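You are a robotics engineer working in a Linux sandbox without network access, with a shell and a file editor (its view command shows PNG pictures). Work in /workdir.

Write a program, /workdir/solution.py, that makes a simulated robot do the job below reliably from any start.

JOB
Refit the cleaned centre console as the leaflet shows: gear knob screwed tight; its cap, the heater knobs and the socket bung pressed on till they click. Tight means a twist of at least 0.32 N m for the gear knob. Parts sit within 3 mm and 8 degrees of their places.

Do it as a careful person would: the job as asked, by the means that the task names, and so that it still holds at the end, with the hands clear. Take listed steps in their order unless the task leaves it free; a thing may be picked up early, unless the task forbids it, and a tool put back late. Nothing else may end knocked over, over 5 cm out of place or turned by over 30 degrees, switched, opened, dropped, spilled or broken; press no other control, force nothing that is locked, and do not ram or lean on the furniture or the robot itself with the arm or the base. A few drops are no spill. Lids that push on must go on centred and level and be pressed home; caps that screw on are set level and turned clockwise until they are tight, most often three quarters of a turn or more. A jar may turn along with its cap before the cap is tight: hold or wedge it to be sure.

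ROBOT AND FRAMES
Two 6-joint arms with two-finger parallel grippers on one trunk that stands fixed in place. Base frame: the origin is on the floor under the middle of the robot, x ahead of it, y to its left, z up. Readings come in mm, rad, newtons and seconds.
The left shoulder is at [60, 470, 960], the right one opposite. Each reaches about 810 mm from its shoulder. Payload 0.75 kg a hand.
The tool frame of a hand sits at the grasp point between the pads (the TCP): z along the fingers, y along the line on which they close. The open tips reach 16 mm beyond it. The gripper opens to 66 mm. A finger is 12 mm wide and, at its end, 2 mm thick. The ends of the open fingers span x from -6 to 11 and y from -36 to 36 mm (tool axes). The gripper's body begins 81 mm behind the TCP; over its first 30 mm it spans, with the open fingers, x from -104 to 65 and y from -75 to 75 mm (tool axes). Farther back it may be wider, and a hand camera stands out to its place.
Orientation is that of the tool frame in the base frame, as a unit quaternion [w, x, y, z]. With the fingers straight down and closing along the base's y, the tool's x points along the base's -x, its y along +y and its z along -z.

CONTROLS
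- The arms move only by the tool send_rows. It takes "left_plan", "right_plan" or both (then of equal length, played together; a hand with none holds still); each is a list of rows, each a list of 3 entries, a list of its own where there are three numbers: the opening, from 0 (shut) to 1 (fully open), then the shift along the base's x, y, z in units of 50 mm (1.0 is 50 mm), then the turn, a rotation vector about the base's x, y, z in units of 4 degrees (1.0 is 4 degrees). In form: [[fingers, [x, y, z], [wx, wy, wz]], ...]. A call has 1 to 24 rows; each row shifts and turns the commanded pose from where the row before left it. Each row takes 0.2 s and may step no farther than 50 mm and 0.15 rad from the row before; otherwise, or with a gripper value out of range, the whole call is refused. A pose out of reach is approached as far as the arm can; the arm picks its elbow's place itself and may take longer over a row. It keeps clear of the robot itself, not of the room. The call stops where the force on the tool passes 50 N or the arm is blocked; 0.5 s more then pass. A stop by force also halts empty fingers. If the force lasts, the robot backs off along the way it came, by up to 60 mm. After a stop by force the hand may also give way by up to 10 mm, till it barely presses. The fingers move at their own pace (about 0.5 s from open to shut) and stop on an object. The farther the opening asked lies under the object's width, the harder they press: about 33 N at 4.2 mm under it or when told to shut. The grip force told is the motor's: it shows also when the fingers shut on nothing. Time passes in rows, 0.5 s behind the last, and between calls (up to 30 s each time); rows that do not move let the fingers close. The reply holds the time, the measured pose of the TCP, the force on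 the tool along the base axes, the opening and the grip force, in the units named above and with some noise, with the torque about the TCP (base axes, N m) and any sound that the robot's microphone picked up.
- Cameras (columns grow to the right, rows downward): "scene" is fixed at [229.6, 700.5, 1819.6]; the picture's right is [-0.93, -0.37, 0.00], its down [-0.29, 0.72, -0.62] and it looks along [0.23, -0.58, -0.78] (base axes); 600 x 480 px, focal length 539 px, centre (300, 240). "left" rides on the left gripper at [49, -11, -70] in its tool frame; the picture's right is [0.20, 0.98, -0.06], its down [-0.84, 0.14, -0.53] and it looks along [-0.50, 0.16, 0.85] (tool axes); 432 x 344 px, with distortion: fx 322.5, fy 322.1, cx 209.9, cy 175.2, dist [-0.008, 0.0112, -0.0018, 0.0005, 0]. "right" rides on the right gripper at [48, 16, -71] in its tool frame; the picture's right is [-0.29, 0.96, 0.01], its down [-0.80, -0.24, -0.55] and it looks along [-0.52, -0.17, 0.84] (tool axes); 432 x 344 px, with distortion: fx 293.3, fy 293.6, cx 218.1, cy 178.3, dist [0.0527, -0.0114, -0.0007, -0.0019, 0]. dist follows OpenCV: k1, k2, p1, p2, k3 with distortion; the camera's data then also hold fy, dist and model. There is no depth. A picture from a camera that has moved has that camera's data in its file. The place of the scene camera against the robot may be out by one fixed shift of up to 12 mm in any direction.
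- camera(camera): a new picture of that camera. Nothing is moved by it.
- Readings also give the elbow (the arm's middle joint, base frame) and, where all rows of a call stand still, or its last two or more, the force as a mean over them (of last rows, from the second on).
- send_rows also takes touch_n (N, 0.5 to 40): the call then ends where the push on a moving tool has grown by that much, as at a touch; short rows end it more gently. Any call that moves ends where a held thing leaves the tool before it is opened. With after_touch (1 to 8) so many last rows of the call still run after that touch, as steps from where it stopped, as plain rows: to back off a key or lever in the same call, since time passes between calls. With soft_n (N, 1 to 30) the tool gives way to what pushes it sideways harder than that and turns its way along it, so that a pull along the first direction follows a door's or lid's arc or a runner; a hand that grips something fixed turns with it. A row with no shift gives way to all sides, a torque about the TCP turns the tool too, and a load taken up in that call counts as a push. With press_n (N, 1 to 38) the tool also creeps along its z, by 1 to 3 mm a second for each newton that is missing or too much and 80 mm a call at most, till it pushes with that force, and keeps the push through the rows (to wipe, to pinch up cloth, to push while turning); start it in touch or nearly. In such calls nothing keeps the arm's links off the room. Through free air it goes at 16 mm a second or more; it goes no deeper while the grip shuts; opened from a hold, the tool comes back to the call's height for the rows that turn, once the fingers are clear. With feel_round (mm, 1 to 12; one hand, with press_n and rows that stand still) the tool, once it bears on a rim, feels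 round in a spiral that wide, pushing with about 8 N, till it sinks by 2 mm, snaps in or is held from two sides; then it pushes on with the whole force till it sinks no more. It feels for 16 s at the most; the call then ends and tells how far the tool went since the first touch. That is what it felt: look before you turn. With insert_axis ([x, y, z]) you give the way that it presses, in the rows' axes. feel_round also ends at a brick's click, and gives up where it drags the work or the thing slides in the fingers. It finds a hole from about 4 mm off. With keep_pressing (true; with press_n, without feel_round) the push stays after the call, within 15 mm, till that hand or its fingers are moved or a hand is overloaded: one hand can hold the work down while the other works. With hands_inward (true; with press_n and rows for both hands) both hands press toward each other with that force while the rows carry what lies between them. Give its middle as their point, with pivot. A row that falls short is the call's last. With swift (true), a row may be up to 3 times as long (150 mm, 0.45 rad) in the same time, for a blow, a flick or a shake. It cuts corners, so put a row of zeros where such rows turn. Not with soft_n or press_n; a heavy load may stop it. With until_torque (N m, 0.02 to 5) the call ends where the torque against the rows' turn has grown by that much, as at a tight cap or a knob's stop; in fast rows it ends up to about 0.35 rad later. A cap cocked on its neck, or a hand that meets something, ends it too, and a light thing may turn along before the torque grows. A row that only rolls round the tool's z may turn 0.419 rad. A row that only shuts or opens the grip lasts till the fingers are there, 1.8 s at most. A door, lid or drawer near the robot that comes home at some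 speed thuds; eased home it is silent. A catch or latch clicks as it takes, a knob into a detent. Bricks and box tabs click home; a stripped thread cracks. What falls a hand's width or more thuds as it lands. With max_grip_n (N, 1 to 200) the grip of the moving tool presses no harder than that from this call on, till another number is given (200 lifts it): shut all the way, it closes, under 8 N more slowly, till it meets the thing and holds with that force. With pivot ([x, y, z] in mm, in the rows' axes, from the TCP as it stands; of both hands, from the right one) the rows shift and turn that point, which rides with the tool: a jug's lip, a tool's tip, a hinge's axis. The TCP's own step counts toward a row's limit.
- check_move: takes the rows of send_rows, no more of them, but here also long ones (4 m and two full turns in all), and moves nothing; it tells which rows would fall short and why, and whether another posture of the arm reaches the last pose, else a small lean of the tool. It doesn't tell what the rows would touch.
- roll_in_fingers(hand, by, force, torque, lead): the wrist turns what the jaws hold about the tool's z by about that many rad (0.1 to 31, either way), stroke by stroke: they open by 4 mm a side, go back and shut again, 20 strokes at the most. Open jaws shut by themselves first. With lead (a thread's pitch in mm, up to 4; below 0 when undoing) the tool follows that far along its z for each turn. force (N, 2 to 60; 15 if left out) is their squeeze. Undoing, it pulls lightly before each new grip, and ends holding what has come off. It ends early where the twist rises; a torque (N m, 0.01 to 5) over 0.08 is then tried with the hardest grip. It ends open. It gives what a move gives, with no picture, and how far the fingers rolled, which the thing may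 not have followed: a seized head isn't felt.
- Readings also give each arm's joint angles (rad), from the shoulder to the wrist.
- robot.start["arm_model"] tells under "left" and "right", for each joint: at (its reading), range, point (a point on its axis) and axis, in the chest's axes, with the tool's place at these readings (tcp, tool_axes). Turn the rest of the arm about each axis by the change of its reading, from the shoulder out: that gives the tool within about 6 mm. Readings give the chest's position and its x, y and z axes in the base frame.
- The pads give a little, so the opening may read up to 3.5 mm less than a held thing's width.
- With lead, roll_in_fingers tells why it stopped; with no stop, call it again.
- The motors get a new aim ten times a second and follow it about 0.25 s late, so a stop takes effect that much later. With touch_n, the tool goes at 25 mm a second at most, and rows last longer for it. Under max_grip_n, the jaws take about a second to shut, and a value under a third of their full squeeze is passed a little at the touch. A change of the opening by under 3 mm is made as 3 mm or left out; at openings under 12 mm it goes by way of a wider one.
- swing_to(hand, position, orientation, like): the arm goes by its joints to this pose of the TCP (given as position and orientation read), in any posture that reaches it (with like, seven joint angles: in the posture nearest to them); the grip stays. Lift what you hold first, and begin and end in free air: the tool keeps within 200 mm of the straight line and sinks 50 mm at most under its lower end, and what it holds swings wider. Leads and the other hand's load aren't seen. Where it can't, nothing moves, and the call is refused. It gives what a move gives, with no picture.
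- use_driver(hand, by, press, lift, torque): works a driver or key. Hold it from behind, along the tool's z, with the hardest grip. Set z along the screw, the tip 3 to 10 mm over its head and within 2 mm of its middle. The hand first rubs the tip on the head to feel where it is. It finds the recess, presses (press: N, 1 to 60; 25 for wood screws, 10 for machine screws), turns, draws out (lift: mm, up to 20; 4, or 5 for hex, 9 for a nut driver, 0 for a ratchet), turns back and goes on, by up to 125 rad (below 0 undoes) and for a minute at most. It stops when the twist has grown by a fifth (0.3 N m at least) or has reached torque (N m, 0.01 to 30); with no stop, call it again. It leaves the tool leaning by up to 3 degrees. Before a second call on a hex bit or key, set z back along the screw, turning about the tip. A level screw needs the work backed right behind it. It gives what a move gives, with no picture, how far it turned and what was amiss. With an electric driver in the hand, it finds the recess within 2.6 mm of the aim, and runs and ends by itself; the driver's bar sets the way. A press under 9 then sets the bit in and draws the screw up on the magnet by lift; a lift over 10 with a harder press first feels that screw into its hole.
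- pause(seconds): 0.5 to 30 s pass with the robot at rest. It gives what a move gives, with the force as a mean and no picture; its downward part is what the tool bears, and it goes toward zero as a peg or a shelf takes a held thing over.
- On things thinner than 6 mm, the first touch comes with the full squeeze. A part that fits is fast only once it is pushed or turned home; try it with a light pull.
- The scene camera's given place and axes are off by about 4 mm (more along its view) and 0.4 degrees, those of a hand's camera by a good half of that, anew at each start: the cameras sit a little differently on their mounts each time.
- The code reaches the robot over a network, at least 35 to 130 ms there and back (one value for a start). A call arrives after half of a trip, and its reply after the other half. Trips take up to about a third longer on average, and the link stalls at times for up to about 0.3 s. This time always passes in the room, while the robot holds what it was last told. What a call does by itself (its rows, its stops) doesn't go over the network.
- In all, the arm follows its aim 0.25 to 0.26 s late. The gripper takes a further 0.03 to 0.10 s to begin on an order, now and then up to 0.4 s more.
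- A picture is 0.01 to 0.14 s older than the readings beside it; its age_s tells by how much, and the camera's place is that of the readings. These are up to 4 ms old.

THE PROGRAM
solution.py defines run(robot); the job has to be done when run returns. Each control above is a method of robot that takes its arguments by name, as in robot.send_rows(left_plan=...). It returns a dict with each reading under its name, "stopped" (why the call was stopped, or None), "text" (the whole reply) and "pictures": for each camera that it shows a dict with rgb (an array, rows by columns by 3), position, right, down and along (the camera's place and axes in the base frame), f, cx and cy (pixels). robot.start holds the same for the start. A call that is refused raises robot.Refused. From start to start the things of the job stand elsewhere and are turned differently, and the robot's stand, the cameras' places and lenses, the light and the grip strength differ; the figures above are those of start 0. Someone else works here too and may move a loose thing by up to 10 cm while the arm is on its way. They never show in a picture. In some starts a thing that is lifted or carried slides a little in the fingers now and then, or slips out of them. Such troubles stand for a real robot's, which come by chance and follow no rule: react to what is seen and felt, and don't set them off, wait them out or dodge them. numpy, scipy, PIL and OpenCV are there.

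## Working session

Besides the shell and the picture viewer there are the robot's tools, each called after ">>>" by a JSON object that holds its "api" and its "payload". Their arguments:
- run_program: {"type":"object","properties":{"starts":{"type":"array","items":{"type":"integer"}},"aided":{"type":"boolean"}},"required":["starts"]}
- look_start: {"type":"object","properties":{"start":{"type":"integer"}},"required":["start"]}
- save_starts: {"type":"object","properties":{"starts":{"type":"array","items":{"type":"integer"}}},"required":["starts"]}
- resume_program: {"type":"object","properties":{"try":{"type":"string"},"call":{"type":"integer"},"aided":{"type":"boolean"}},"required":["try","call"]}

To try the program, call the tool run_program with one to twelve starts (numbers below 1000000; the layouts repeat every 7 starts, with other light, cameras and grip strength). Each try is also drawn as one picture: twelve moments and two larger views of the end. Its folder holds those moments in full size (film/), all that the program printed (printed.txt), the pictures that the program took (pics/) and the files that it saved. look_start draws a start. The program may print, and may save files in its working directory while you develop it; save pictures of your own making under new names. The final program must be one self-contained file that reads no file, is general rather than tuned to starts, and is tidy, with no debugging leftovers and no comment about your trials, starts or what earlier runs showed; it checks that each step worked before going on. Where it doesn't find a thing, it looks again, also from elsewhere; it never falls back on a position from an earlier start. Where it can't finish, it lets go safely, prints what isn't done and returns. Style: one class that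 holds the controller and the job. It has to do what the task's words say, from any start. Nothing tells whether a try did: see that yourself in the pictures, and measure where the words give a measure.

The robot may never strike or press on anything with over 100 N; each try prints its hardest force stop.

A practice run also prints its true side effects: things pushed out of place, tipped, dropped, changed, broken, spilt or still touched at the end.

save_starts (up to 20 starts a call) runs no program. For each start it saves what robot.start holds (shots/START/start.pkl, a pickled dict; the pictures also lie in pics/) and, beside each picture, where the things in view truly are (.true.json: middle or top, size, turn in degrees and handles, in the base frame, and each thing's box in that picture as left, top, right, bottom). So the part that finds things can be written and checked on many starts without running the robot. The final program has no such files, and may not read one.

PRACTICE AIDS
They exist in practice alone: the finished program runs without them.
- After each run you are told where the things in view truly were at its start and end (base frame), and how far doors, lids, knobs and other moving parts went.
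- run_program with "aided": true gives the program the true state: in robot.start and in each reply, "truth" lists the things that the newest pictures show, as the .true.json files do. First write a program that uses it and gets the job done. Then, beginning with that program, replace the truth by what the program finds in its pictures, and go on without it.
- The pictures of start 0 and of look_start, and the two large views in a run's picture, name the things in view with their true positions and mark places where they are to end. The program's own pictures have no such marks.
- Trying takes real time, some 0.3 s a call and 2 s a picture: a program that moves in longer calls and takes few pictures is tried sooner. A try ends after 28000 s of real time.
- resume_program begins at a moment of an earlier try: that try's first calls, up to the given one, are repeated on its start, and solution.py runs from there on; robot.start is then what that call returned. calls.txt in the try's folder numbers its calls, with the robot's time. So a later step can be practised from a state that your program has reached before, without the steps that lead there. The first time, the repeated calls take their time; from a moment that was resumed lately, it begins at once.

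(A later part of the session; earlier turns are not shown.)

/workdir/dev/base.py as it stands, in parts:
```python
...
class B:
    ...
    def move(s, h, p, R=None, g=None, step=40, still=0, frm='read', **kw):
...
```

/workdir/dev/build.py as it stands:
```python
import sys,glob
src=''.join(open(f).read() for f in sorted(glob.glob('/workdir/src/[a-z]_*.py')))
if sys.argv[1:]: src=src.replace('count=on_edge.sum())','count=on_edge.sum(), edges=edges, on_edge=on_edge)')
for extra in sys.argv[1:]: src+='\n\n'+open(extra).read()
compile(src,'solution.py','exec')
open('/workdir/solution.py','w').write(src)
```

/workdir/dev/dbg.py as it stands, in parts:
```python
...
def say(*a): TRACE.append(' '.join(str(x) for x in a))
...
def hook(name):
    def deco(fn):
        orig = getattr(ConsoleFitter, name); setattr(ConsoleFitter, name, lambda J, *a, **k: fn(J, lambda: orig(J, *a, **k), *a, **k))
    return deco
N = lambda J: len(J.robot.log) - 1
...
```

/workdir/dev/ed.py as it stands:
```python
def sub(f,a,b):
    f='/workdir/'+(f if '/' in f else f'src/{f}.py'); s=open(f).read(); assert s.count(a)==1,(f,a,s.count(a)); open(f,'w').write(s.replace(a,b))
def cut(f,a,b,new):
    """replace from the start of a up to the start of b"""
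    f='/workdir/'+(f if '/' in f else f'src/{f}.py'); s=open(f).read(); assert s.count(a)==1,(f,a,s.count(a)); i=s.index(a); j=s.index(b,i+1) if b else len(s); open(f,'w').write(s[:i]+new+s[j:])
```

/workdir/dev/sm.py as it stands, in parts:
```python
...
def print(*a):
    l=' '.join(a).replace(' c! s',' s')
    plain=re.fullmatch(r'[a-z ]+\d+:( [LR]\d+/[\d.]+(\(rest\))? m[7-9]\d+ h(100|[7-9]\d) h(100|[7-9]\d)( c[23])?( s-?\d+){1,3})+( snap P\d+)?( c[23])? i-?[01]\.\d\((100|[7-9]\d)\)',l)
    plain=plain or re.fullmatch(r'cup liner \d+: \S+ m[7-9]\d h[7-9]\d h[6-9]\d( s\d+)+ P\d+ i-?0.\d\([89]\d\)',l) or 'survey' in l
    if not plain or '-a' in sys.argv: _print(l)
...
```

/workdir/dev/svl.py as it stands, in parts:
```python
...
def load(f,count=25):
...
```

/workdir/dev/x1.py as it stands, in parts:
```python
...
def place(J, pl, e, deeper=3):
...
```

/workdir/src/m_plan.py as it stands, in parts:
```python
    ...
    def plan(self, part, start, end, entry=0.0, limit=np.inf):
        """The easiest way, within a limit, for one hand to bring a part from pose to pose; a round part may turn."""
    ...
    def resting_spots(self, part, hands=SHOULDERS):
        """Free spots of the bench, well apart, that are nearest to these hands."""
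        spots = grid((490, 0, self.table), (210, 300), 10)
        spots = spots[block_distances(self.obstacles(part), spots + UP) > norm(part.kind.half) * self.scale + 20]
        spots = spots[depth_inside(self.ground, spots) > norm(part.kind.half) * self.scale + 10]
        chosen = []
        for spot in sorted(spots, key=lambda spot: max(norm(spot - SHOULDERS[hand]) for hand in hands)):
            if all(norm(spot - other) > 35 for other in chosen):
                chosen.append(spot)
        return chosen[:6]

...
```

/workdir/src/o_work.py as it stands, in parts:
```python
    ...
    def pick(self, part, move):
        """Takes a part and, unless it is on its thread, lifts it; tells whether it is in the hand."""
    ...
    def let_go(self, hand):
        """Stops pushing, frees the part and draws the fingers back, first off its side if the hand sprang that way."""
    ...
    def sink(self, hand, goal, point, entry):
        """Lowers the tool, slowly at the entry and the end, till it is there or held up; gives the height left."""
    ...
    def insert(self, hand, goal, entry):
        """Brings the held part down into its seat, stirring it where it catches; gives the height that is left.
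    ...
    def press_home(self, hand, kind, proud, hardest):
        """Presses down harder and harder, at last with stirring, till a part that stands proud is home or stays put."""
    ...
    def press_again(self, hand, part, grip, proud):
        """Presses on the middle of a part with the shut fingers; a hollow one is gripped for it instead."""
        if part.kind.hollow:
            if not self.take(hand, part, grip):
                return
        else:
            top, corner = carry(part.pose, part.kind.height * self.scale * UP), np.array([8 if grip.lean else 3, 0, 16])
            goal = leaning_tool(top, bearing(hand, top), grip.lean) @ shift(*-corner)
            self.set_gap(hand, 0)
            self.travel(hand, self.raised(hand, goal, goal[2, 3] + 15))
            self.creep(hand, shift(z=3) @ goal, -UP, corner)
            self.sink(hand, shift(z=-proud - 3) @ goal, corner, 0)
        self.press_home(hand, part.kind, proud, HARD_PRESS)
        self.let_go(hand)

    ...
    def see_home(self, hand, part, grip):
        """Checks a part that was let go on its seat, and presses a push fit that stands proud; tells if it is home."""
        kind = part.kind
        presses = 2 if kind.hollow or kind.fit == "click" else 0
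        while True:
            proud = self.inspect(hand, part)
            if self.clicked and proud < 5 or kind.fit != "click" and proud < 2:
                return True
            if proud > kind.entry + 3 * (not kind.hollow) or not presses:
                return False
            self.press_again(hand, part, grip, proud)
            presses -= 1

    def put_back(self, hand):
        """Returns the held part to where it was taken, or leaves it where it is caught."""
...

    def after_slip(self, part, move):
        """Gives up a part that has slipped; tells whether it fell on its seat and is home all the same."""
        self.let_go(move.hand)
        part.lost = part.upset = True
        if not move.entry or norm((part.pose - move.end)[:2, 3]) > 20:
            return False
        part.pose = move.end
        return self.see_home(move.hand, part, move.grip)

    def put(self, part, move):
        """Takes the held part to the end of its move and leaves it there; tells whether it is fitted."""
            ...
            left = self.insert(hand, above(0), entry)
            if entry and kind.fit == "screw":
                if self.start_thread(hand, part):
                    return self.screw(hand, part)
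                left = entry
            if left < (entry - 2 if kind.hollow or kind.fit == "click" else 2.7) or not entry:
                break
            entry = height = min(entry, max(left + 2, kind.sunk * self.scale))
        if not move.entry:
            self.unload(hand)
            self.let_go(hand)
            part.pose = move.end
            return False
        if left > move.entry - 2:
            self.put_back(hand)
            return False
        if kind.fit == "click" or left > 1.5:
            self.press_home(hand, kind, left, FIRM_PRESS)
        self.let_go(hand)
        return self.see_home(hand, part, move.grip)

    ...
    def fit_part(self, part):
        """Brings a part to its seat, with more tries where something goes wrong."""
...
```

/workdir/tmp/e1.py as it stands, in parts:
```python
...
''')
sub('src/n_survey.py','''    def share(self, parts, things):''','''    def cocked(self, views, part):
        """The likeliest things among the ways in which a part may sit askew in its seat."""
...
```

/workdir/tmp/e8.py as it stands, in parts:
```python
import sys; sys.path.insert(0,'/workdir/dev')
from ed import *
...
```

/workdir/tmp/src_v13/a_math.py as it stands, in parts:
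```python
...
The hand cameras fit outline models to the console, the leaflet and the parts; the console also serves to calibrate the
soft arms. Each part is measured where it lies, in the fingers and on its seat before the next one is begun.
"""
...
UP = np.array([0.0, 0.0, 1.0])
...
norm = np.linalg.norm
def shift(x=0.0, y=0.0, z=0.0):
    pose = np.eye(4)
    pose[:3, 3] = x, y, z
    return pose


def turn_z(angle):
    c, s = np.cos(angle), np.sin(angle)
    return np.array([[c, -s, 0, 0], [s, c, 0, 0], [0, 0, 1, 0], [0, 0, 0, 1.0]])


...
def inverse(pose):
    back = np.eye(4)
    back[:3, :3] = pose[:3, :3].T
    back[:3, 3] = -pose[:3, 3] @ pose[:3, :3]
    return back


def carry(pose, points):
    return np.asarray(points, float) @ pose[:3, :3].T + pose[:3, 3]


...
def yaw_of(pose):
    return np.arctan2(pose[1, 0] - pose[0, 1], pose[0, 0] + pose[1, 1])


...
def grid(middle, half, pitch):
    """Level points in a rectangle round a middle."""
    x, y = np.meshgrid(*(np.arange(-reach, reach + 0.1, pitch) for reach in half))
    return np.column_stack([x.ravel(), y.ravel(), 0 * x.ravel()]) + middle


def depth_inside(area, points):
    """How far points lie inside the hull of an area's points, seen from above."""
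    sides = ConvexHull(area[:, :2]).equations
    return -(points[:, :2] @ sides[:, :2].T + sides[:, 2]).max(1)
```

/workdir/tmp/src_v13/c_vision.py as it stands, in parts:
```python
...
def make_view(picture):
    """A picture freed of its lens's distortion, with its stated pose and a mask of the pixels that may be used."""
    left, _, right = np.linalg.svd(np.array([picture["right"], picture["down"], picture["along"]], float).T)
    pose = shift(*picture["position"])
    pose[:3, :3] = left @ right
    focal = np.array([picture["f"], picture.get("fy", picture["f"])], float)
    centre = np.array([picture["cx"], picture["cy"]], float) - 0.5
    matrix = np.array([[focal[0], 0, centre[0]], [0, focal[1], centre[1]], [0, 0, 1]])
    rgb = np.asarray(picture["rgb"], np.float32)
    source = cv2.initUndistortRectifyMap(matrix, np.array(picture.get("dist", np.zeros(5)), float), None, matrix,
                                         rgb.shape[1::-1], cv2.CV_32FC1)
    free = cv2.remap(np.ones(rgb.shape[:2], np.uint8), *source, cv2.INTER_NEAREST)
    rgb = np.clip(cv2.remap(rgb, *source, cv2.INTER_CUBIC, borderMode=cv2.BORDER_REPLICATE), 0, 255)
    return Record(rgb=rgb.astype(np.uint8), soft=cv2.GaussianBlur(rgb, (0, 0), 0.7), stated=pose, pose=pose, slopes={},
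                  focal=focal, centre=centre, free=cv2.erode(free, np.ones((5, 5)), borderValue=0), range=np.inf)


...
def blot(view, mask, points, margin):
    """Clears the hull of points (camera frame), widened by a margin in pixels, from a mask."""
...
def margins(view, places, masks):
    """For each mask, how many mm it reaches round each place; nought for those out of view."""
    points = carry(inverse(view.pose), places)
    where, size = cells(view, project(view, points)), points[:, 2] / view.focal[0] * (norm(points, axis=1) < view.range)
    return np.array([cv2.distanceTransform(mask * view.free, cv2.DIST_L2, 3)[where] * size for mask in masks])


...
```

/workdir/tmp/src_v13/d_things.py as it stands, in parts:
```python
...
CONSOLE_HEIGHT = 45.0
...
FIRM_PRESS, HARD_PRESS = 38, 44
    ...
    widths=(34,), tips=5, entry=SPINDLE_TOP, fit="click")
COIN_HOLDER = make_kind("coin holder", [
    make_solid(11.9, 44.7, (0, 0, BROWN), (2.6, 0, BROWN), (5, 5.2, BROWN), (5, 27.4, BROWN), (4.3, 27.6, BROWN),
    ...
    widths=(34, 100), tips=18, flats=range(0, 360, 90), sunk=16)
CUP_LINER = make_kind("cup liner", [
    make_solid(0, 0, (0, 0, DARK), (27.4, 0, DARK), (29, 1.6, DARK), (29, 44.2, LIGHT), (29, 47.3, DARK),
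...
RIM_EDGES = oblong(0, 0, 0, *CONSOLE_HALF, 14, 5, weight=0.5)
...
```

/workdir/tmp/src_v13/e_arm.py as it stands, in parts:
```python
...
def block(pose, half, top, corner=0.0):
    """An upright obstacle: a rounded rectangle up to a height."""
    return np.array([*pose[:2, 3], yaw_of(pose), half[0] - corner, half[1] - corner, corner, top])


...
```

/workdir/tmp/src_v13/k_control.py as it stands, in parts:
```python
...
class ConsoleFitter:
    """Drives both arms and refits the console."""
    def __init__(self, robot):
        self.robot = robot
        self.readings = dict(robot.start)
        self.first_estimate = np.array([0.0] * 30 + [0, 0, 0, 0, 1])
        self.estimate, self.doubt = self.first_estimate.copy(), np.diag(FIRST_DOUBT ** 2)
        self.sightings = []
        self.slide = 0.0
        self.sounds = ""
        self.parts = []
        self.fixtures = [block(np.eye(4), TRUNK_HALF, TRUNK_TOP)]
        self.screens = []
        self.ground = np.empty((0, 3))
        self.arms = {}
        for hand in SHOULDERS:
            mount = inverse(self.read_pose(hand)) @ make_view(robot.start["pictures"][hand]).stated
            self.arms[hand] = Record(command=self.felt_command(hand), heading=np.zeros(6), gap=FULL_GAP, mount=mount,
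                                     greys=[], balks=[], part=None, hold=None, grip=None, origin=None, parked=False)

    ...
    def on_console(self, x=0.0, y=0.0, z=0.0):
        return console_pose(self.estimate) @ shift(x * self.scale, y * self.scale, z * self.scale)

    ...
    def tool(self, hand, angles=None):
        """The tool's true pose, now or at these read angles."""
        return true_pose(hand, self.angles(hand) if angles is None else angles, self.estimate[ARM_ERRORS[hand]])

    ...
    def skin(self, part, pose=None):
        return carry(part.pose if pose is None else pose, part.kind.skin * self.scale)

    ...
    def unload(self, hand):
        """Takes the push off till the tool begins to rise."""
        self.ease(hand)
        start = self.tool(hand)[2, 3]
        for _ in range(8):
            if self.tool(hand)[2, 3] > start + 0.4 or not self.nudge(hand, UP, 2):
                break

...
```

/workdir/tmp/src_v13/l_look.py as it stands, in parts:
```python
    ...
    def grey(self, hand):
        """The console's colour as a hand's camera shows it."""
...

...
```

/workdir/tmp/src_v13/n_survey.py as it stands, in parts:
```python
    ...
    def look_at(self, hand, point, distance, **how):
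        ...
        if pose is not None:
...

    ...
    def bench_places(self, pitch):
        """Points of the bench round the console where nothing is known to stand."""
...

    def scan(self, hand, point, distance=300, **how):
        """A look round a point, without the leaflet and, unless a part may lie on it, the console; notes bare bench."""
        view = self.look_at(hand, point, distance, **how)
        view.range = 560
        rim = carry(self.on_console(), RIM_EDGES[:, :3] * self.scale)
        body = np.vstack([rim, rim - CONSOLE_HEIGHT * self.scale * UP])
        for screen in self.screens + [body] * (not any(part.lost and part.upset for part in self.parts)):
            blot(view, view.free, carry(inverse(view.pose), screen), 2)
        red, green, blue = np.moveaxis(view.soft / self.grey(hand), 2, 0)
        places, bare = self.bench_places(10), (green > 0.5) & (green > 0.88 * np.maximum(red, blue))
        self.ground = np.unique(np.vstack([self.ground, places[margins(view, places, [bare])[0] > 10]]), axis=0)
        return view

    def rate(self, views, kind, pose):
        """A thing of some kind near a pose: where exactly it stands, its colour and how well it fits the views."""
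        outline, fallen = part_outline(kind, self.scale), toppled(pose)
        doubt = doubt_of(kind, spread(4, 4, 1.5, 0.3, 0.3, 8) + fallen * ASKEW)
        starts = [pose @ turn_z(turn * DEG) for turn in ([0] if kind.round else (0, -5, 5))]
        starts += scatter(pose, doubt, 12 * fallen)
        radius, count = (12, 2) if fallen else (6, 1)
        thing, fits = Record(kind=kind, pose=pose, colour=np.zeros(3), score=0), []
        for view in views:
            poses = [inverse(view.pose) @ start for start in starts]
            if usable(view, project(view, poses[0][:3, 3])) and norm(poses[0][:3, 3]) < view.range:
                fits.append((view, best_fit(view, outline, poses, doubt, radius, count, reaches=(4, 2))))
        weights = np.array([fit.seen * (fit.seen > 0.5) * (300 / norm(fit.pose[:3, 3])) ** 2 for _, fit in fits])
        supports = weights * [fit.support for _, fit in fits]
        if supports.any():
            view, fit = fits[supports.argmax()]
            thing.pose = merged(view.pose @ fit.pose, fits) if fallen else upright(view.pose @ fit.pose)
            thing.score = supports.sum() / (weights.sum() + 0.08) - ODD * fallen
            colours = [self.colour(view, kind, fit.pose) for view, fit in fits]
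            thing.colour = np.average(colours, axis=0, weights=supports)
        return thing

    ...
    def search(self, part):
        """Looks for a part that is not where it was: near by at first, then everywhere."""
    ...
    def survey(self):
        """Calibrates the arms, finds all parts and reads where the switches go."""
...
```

View /workdir/tmp/v.png

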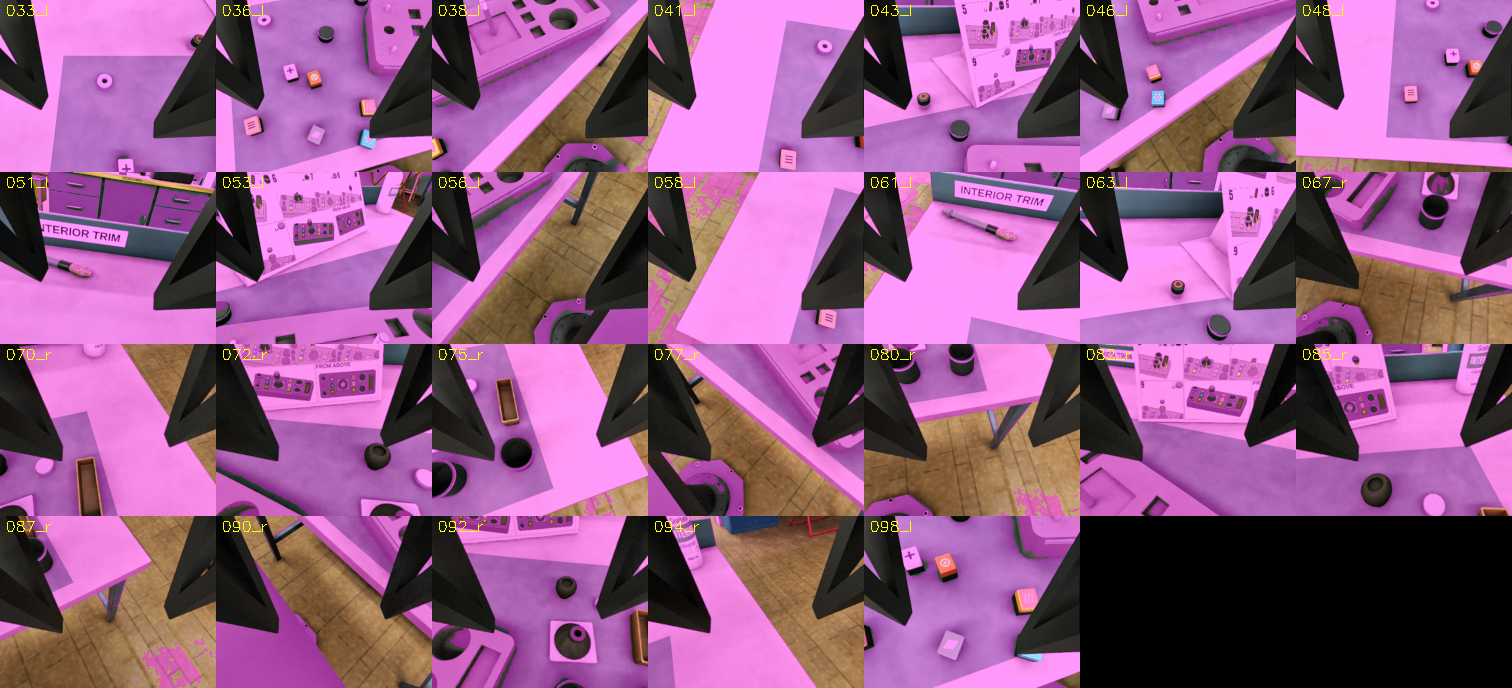

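```bash
cd /workdir && cat > tmp/e9.py <<'E'
import sys; sys.path.insert(0,'/workdir/dev')
from ed import *
sub('k_control','''        self.ground = np.empty((0, 3))
''','''        self.ground = np.empty((0, 3))
        self.mat = np.empty((0, 3))
''')
cut('n_survey','    def scan(self','    def rate(self','''    def note_ground(self, view):
        """Notes the places where a view shows bare bench, and those of them that are on its green mat."""
        red, green, blue = np.moveaxis(view.soft / self.grey(view.hand), 2, 0)
        bare, mat = (green > 0.5) & (green > 0.88 * np.maximum(red, blue)), green > np.maximum(1.15 * red, blue) + 0.02
        places = self.bench_places(10)
        on_bench, on_mat = margins(view, places, [bare, bare & mat])
        self.ground = np.unique(np.vstack([self.ground, places[on_bench > 10]]), axis=0)
        self.mat = np.unique(np.vstack([self.mat, places[on_mat > 5]]), axis=0)

    def scan(self, hand, point, distance=300, **how):
        """A look round a point, without the leaflet and, unless a part may lie on it, the console."""
        view = self.look_at(hand, point, distance, **how)
        view.range = 560
        rim = carry(self.on_console(), RIM_EDGES[:, :3] * self.scale)
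        body = np.vstack([rim, rim - CONSOLE_HEIGHT * self.scale * UP])
        for screen in self.screens + [body] * (not any(part.lost and part.upset for part in self.parts)):
            blot(view, view.free, carry(inverse(view.pose), screen), 2)
        self.note_ground(view)
        return view

''')
sub('m_plan','''        """Free spots of the bench, well apart, that are nearest to these hands."""
        spots = grid((490, 0, self.table), (210, 300), 10)
''','''        """Free spots on the mat, well apart and well within the bench, that are nearest to these hands."""
        spots = grid((490, 0, self.table), (210, 300), 10)
        spots = spots[depth_inside(np.vstack([self.mat] + [self.skin(other) for other in self.parts]), spots) > 0]
''')
sub('o_work','''        if not move.entry:
            self.unload(hand)
            self.let_go(hand)
            part.pose = move.end
            return False
''','''        if not move.entry:
            self.set_down(hand, move.end, left)
            return False
''')
sub('o_work','''    def after_slip(self''','''    def set_down(self, hand, end, left):
        """Lets the lowered part go where something bears it; if nothing does, takes it back and shuns that place."""
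        part = self.arms[hand].part
        if left > -1 or self.sink(hand, shift(z=-8) @ self.tool(hand), (0, 0, 12), 0) > -1:
            self.unload(hand)
            self.let_go(hand)
            part.pose = end
        else:
            self.fixtures.append(block(end, (20, 20), self.table + 2))
            self.put_back(hand)

    def after_slip(self''')
E
python tmp/e9.py; python - <<'E'
import cv2, numpy as np, json,glob
ims=[]
for d in sorted(glob.glob('/workdir/runs/058_start*')):
    fs=sorted(glob.glob(d+'/pics/0*.png')); g={}
    for h in ('left','right'):
        im=cv2.imread([f for f in fs if h in f][2])[:,:,::-1]; g[h]=np.median(im[60:150,120:330].reshape(-1,3),0)
    pts=[]
    for f in fs:
        if not 31<=int(f.split('/')[-1][:3])<=98: continue
        j=json.load(open(f[:-3]+'json')); im=cv2.imread(f); r,gr,b=np.moveaxis(cv2.GaussianBlur(im[:,:,::-1].astype('f4'),(0,0),.7)/g[f.split('_')[-1][:-4]],2,0)
        bare=(gr>.5)&(gr>.88*np.maximum(r,b)); mat=bare&(gr>np.maximum(1.15*r,b)+.02)
        x,y=np.meshgrid(np.arange(150,900,5),np.arange(-700,700,5)); P=np.column_stack([x.ravel(),y.ravel(),0*x.ravel()+[741,730,741,735,742,748,730][int(d[-4:])%7]])
        Q=(P-j['position'])@np.array([j['right'],j['down'],j['along']]).T; u=(Q[:,:2]/Q[:,2:]*j['f']+[j['cx'],j['cy']]).astype(int); ok=(Q[:,2]>0)&(np.linalg.norm(Q,axis=1)<560)&(u>=0).all(1)&(u<[432,344]).all(1); u[~ok]=0
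        dt=lambda m: cv2.distanceTransform(np.pad(m.astype('u1'),1),2,3)[1:-1,1:-1][u[:,1],u[:,0]]*Q[:,2]/j['f']*ok
        pts.append([dt(bare)>10,dt(mat)>5])
    a,m=np.any(pts,0).reshape(2,*x.shape); im=np.zeros((*x.shape,3),'u1'); im[a]=150; im[m]=(0,255,0); im=im[::-1].copy(); cv2.putText(im,d[-4:],(2,12),0,.45,(0,255,255),1); ims.append(im)
cv2.imwrite('/workdir/tmp/v.png',np.vstack([np.hstack(ims[:6]),np.hstack(ims[6:])]))
E
```

```text
(no output)
```

View /workdir/tmp/v.png

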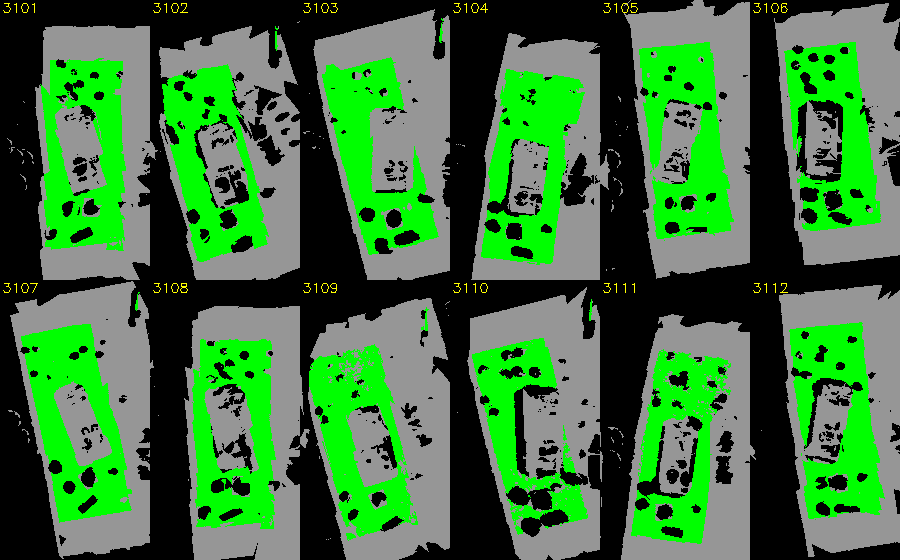

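```bash
cd /workdir && python - <<'E'
import sys; sys.path.insert(0,'/workdir/dev')
from ed import *
sub('m_plan','''        spots = spots[depth_inside(np.vstack([self.mat] + [self.skin(other) for other in self.parts]), spots) > 0]
''','''        area = np.vstack([self.mat] + [self.skin(other) for other in self.parts if not other.lost])
        spots = spots[depth_inside(area, spots) > 0]
''')
sub('m_plan','Free spots on the mat, well apart and well within the bench, that are nearest to these hands.','Free spots on the mat or among the parts, well apart and well within the bench, nearest to these hands.')
import glob,re,collections,numpy as np
D=collections.defaultdict(list); rest=[]
for f in sorted(glob.glob('runs/0[345]*/trace.txt')):
    if int(f[5:8])<43: continue
    L=open(f).read().split('\n'); name=None; last=None; entry=1
    for l in L+['PART x 0 clock 0']:
        if l.startswith('PART'):
            if last: D[name].append(last)
            name=' '.join(l.split()[1:-3]); name='switch' if 'switch' in name else name; last=None
        m=re.search(r'route .* entry ([\d.]+)',l)
        if m: entry=float(m[1])
        m=re.search(r'insert \d+ left (\S+)',l)
        if m and not entry: rest.append(float(m[1]))
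        m=re.search(r'inspect \d+ (\S+) .*TRUE-est \[(.*?)\] tilt (\d+)',l)
        if m and m[1]!='inf': last=(float(m[1]),float(m[1])+float(m[2].split()[2]),int(m[3]),f[5:-10])
for k,v in D.items():
    a=np.array([x[:3] for x in v]); print(k,len(v),'measured',np.percentile(a[:,0],[5,50,95,100]).round(1),'true',np.percentile(a[:,1],[5,50,95,100]).round(1),'tilt',a[:,2].max(),[(x[0],round(x[1],1),x[3]) for x in v if x[0]>1.1 and k in('cup liner','switch','coin holder','gaiter','collar')][:8])
print(len(rest),np.percentile(rest,[0,5,25,50,75,95,100]).round(1),np.mean(np.array(rest)<=-1))
E
```

```text
switch 508 measured [-0.2  0.3  0.9  1.6] true [-0.6  0.2  0.4  0.5] tilt 0.0 [(1.2, 0.4, '043_start98'), (1.4, 0.3, '044_start117'), (1.3, 0.4, '044_start119'), (1.2, 0.3, '047_start131'), (1.3, 0.0, '047_start132'), (1.4, 0.2, '048_start145'), (1.2, -0.1, '049_start153'), (1.3, -0.1, '049_start160')]
heater knob 166 measured [-0.2  0.2  0.9  1.5] true [-0.2  0.6  0.9  0.9] tilt 0.0 []
cup liner 166 measured [-0.3  0.2  0.7  1.5] true [-0.2  0.5  1.3  2.8] tilt 3.0 [(1.5, 2.8, '052_start167')]
coin holder 83 measured [0.  0.5 0.9 1.5] true [-0.3  0.4  0.8  0.8] tilt 0.0 [(1.4, 0.1, '049_start153'), (1.5, 0.1, '049_start160')]
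gaiter 83 measured [-0.3  0.   0.7  0.8] true [-1.   0.2  0.8  0.8] tilt 0.0 []
collar 83 measured [-0.2  0.3  0.8  1.1] true [-0.4  0.2  0.8  0.9] tilt 0.0 []
gear knob 71 measured [-0.5  0.   0.7  1.1] true [-1.  -0.2  0.6  0.7] tilt 0.0 []
knob cap 71 measured [0.2 0.6 1.1 1.4] true [-0.2  0.6  1.1  1.1] tilt 0.0 []
socket bung 12 measured [-0.4 -0.2  0.4  0.7] true [-0.9 -0.6  0.2  0.7] tilt 2.0 []
300 [-2.3 -1.  -0.4  0.1  0.7  1.4  3.8] 0.07333333333333333
```

```bash
cd /workdir && python - <<'E'
import sys; sys.path.insert(0,'/workdir/dev')
from ed import *
sub('o_work','''kind.fit != "click" and proud < 2:
                return True''','''kind.fit != "click" and proud < (1 if presses else 2):
                return True''')
sub('o_work','self.press_home(hand, part.kind, proud, HARD_PRESS)','self.press_home(hand, part.kind, proud + 1, HARD_PRESS)')
E
cat >> dev/dbg.py <<'E'
@hook('set_down')
def _(J, go, h, end, left):
    if left <= -1: say('NOTE deeper')
    return go()
E
cat > dev/x12.py <<'E'
def main(J, robot):
    J.survey()
    old = grid((490, 0, J.table), (210, 300), 10); old = old[depth_inside(J.ground, old) > 27]
    say('NOTE spots', len(old), (depth_inside(J.mat, old) > 0).sum(), np.array(J.resting_spots(J.parts[3]))[:, :2].tolist())
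    for n, dx, dz in ((3, -95, 0), (3, 0, 3.5), (7, 0, 4)):
        part = J.parts[n]; say('PART', part.name, N(J), 'clock', 0)
        if part.lost: J.search(part)
        move = J.plan(part, part.pose, shift(*J.resting_spots(part)[0] + [dx, 0, dz]) @ turn_z(yaw_of(part.pose)))
        if J.pick(part, move): J.put(part, move)
    part = J.parts[9]; ph = ConsoleFitter.press_home; ins = ConsoleFitter.insert
    ConsoleFitter.insert = lambda J, h, goal, entry: ins(J, h, shift(z=2.5) @ goal, entry - 2.5)
    J.fit_part(part)
E
python dev/build.py dev/dbg.py dev/x12.py
```

```text
(no output)
```

>>> {"api": "run_program", "payload": {"starts": [3105,3107], "aided": true}}

```text
start 3105: the program ran to its end; ended at 375 s after 242 calls; force stops 0; side effects: none; picture: runs/059_start3105/film.png
truly, at the start (base frame, mm): centre console middle [521.0, -13.0, 800.0], turned -101.0 degrees; red switch middle [483.0, 301.0, 755.0], turned -80.0 degrees; blue switch middle [365.0, 231.0, 755.0], turned -118.0 degrees; green switch middle [384.0, 312.0, 755.0], turned -123.0 degrees; orange switch middle [415.0, 217.0, 755.0], turned -96.0 degrees; white switch middle [503.0, 344.0, 755.0], turned -81.0 degrees; yellow switch middle [414.0, 414.0, 755.0], turned -79.0 degrees; cup liner middle [493.0, -314.0, 766.0], turned -74.0 degrees; cup liner middle [506.0, -438.0, 766.0], turned -46.0 degrees; coin holder middle [619.0, -435.0, 756.0], turned -90.0 degrees; gear gaiter middle [587.0, -311.0, 769.0], turned -81.0 degrees; gaiter collar middle [647.0, 392.0, 747.0], turned -94.0 degrees; gear knob middle [686.0, -283.0, 765.0], turned -115.0 degrees; knob cap middle [675.0, -363.0, 750.0], turned -101.0 degrees; heater knob middle [678.0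, 161.0, 752.0], turned -48.0 degrees; heater knob middle [586.0, 262.0, 752.0], turned -66.0 degrees
truly, at the end (base frame, mm): centre console middle [522.0, -12.0, 800.0], turned -101.0 degrees; green switch middle [384.0, 312.0, 755.0], turned -123.0 degrees; yellow switch middle [385.0, 0.0, 755.0], turned -78.0 degrees; cup liner middle [540.0, -119.0, 775.0], turned -59.0 degrees; cup liner middle [506.0, -438.0, 766.0], turned -46.0 degrees; coin holder middle [619.0, -435.0, 756.0], turned -90.0 degrees; gear gaiter middle [587.0, -311.0, 769.0], turned -81.0 degrees; gaiter collar middle [647.0, 392.0, 747.0], turned -94.0 degrees; gear knob middle [686.0, -283.0, 765.0], turned -115.0 degrees; knob cap middle [675.0, -363.0, 750.0], turned -101.0 degrees; heater knob middle [374.0, 58.0, 752.0], turned -168.0 degrees; socket bung middle [748.0, 216.0, 757.0], turned -64.0 degrees; leaflet middle [899.0, -52.0, 881.0], turned -68.0 degrees
real 231s

start 3107: the program ran to its end; ended at 421 s after 271 calls; force stops 0; side effects: none; picture: runs/059_start3107/film.png
truly, at the start (base frame, mm): centre console middle [533.0, -30.0, 785.0], turned -69.0 degrees; red switch middle [468.0, 206.0, 742.0], turned -73.0 degrees; blue switch middle [380.0, 196.0, 742.0], turned -72.0 degrees; green switch middle [403.0, 279.0, 742.0], turned -90.0 degrees; orange switch middle [320.0, 217.0, 742.0], turned -73.0 degrees; white switch middle [280.0, 336.0, 742.0], turned -113.0 degrees; cup liner middle [410.0, -238.0, 753.0], turned -56.0 degrees; cup liner middle [479.0, -333.0, 753.0], turned -49.0 degrees; coin holder middle [572.0, -411.0, 743.0], turned -46.0 degrees; gear gaiter middle [572.0, -288.0, 755.0], turned -58.0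 degrees; gaiter collar middle [668.0, 382.0, 735.0], turned -70.0 degrees; gear knob middle [675.0, -252.0, 752.0], turned -99.0 degrees; knob cap middle [744.0, -391.0, 737.0], turned -107.0 degrees; heater knob middle [523.0, 309.0, 740.0], turned -83.0 degrees; heater knob middle [570.0, 346.0, 740.0], turned -102.0 degrees; socket bung middle [645.0, 319.0, 744.0], turned -99.0 degrees
truly, at the end (base frame, mm): centre console middle [532.0, -30.0, 785.0], turned -69.0 degrees; red switch middle [468.0, 206.0, 742.0], turned -73.0 degrees; blue switch middle [380.0, 196.0, 742.0], turned -72.0 degrees; orange switch middle [320.0, 217.0, 742.0], turned -73.0 degrees; yellow switch middle [340.0, -1.0, 742.0], turned -42.0 degrees; cup liner middle [600.0, -109.0, 761.0], turned -135.0 degrees; cup liner middle [479.0, -333.0, 753.0], turned -49.0 degrees; coin holder middle [572.0, -411.0, 743.0], turned -46.0 degrees; gear gaiter middle [572.0, -288.0, 755.0], turned -58.0 degrees; gaiter collar middle [668.0, 382.0, 735.0], turned -70.0 degrees; gear knob middle [675.0, -252.0, 752.0], turned -99.0 degrees; knob cap middle [744.0, -391.0, 737.0], turned -107.0 degrees; heater knob middle [330.0, 61.0, 740.0], turned -146.0 degrees; leaflet middle [867.0, -85.0, 864.0], turned -84.0 degrees
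real 269s
```

```bash
cd /workdir && for d in runs/059_*; do echo == $d; sed -n '/^NOTE spots/,$p' $d/trace.txt | grep -E "PART|NOTE|sink|inspect|press|!" | cut -c1-170 | sed -E 's/ +/ /g'; done
```

```text
== runs/059_start3105
NOTE spots 2006 1906 [[390.0, 0.0], [380.0, 40.0], [400.0, -40.0], [420.0, 50.0], [380.0, 80.0], [420.0, 90.0]]
PART yellow switch 80 clock 0
 sink 104 3 left -3.8 [ 0.3 -1.4] [ 1. -1. 3.]
NOTE deeper
 sink 106 2 left -1.3 [-1.2 2.6] [-3. 9. 3.]
NOTE putback106
 sink 115 3 left -0.3 [1.2 0.2] [-4. -0. 22.]
PART yellow switch 125 clock 0
 sink 159 2 left -3.8 [-1.4 0.6] [-9. 12. 4.]
NOTE deeper
 sink 161 2 left 8.4 [ 1.4 -2. ] [ 1. -2. 7.]
PART heater knob 172 clock 0
 sink 192 1 left -1.5 [-0. 0.5] [-2. 3. 4.]
NOTE deeper
 sink 195 3 left 5.7 [ 0.3 -2.3] [-4. 5. 12.]
PART cup liner 207 clock 329.3
 sink 238 9 left -1.0 [2. 0.7] [1. 1. 6.]
 inspect 242 0.9 [-0.5 0.7 0.9] lean 1 0.62 0.53 0.45 0.83 0.83 0.38 seen 1.00 TRUE-est [ 0.3 -0.6 0.3] tilt 0
== runs/059_start3107
NOTE spots 2289 2137 [[340.0, 0.0], [380.0, 0.0], [330.0, 40.0], [360.0, -30.0], [370.0, 40.0], [400.0, -30.0]]
PART yellow switch 85 clock 0
 sink 109 1 left -1.8 [0.7 0.4] [-2. 3. 3.]
NOTE deeper
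 sink 112 3 left -2.0 [-0.3 0.3] [-2. 2. 4.]
NOTE putback112
 sink 122 2 left -0.2 [-0.3 -0.4] [-4. 1. 16.]
PART yellow switch 130 clock 0
 sink 151 1 left -2.2 [-0.1 0.3] [-4. 5. 3.]
NOTE deeper
 sink 153 2 left 7.6 [ 0.5 -0.9] [-5. 9. 9.]
PART heater knob 160 clock 0
 sink 181 1 left -2.1 [-0.1 -0.1] [-5. 8. 3.]
NOTE deeper
 sink 184 3 left 6.5 [ 1.7 -1.8] [-5. 8. 11.]
PART cup liner 196 clock 325.6
 sink 220 4 left 28.1 [1.2 0.5] [-4. -2. 8.]
 press 233 dz -27.9 [-8. -5. 25.]
 inspect 241 1.9 [ 0.3 -0.2 1.9] lean 2 0.92 0.58 0.72 0.88 0.72 0.69 seen 1.00 TRUE-est [0.4 1.4 0.6] tilt 3
 press 262 dz -3.2 [ 9. 6. 35.]
 inspect 271 -0.1 [-0.1 -0.4 -0.1] lean 1 0.60 0.66 0.93 0.93 0.93 0.50 seen 1.00 TRUE-est [ 0.4 -0. 0.6] tilt 1
```

```bash
cd /workdir && rm -rf tmp/src_v14; cp -r src tmp/src_v14; python dev/build.py && python dev/sig.py; awk 'length>120' solution.py; cp solution.py tmp/final_v14.py; rm -f runs/05[5679]_*/*.pkl
```

```text
884 calls checked
['Refused', 'as_matrix', 'as_rotvec', 'cache', 'default_rng', 'equations', 'from_matrix', 'from_quat', 'multivariate_normal', 'product', 'send_rows']
```

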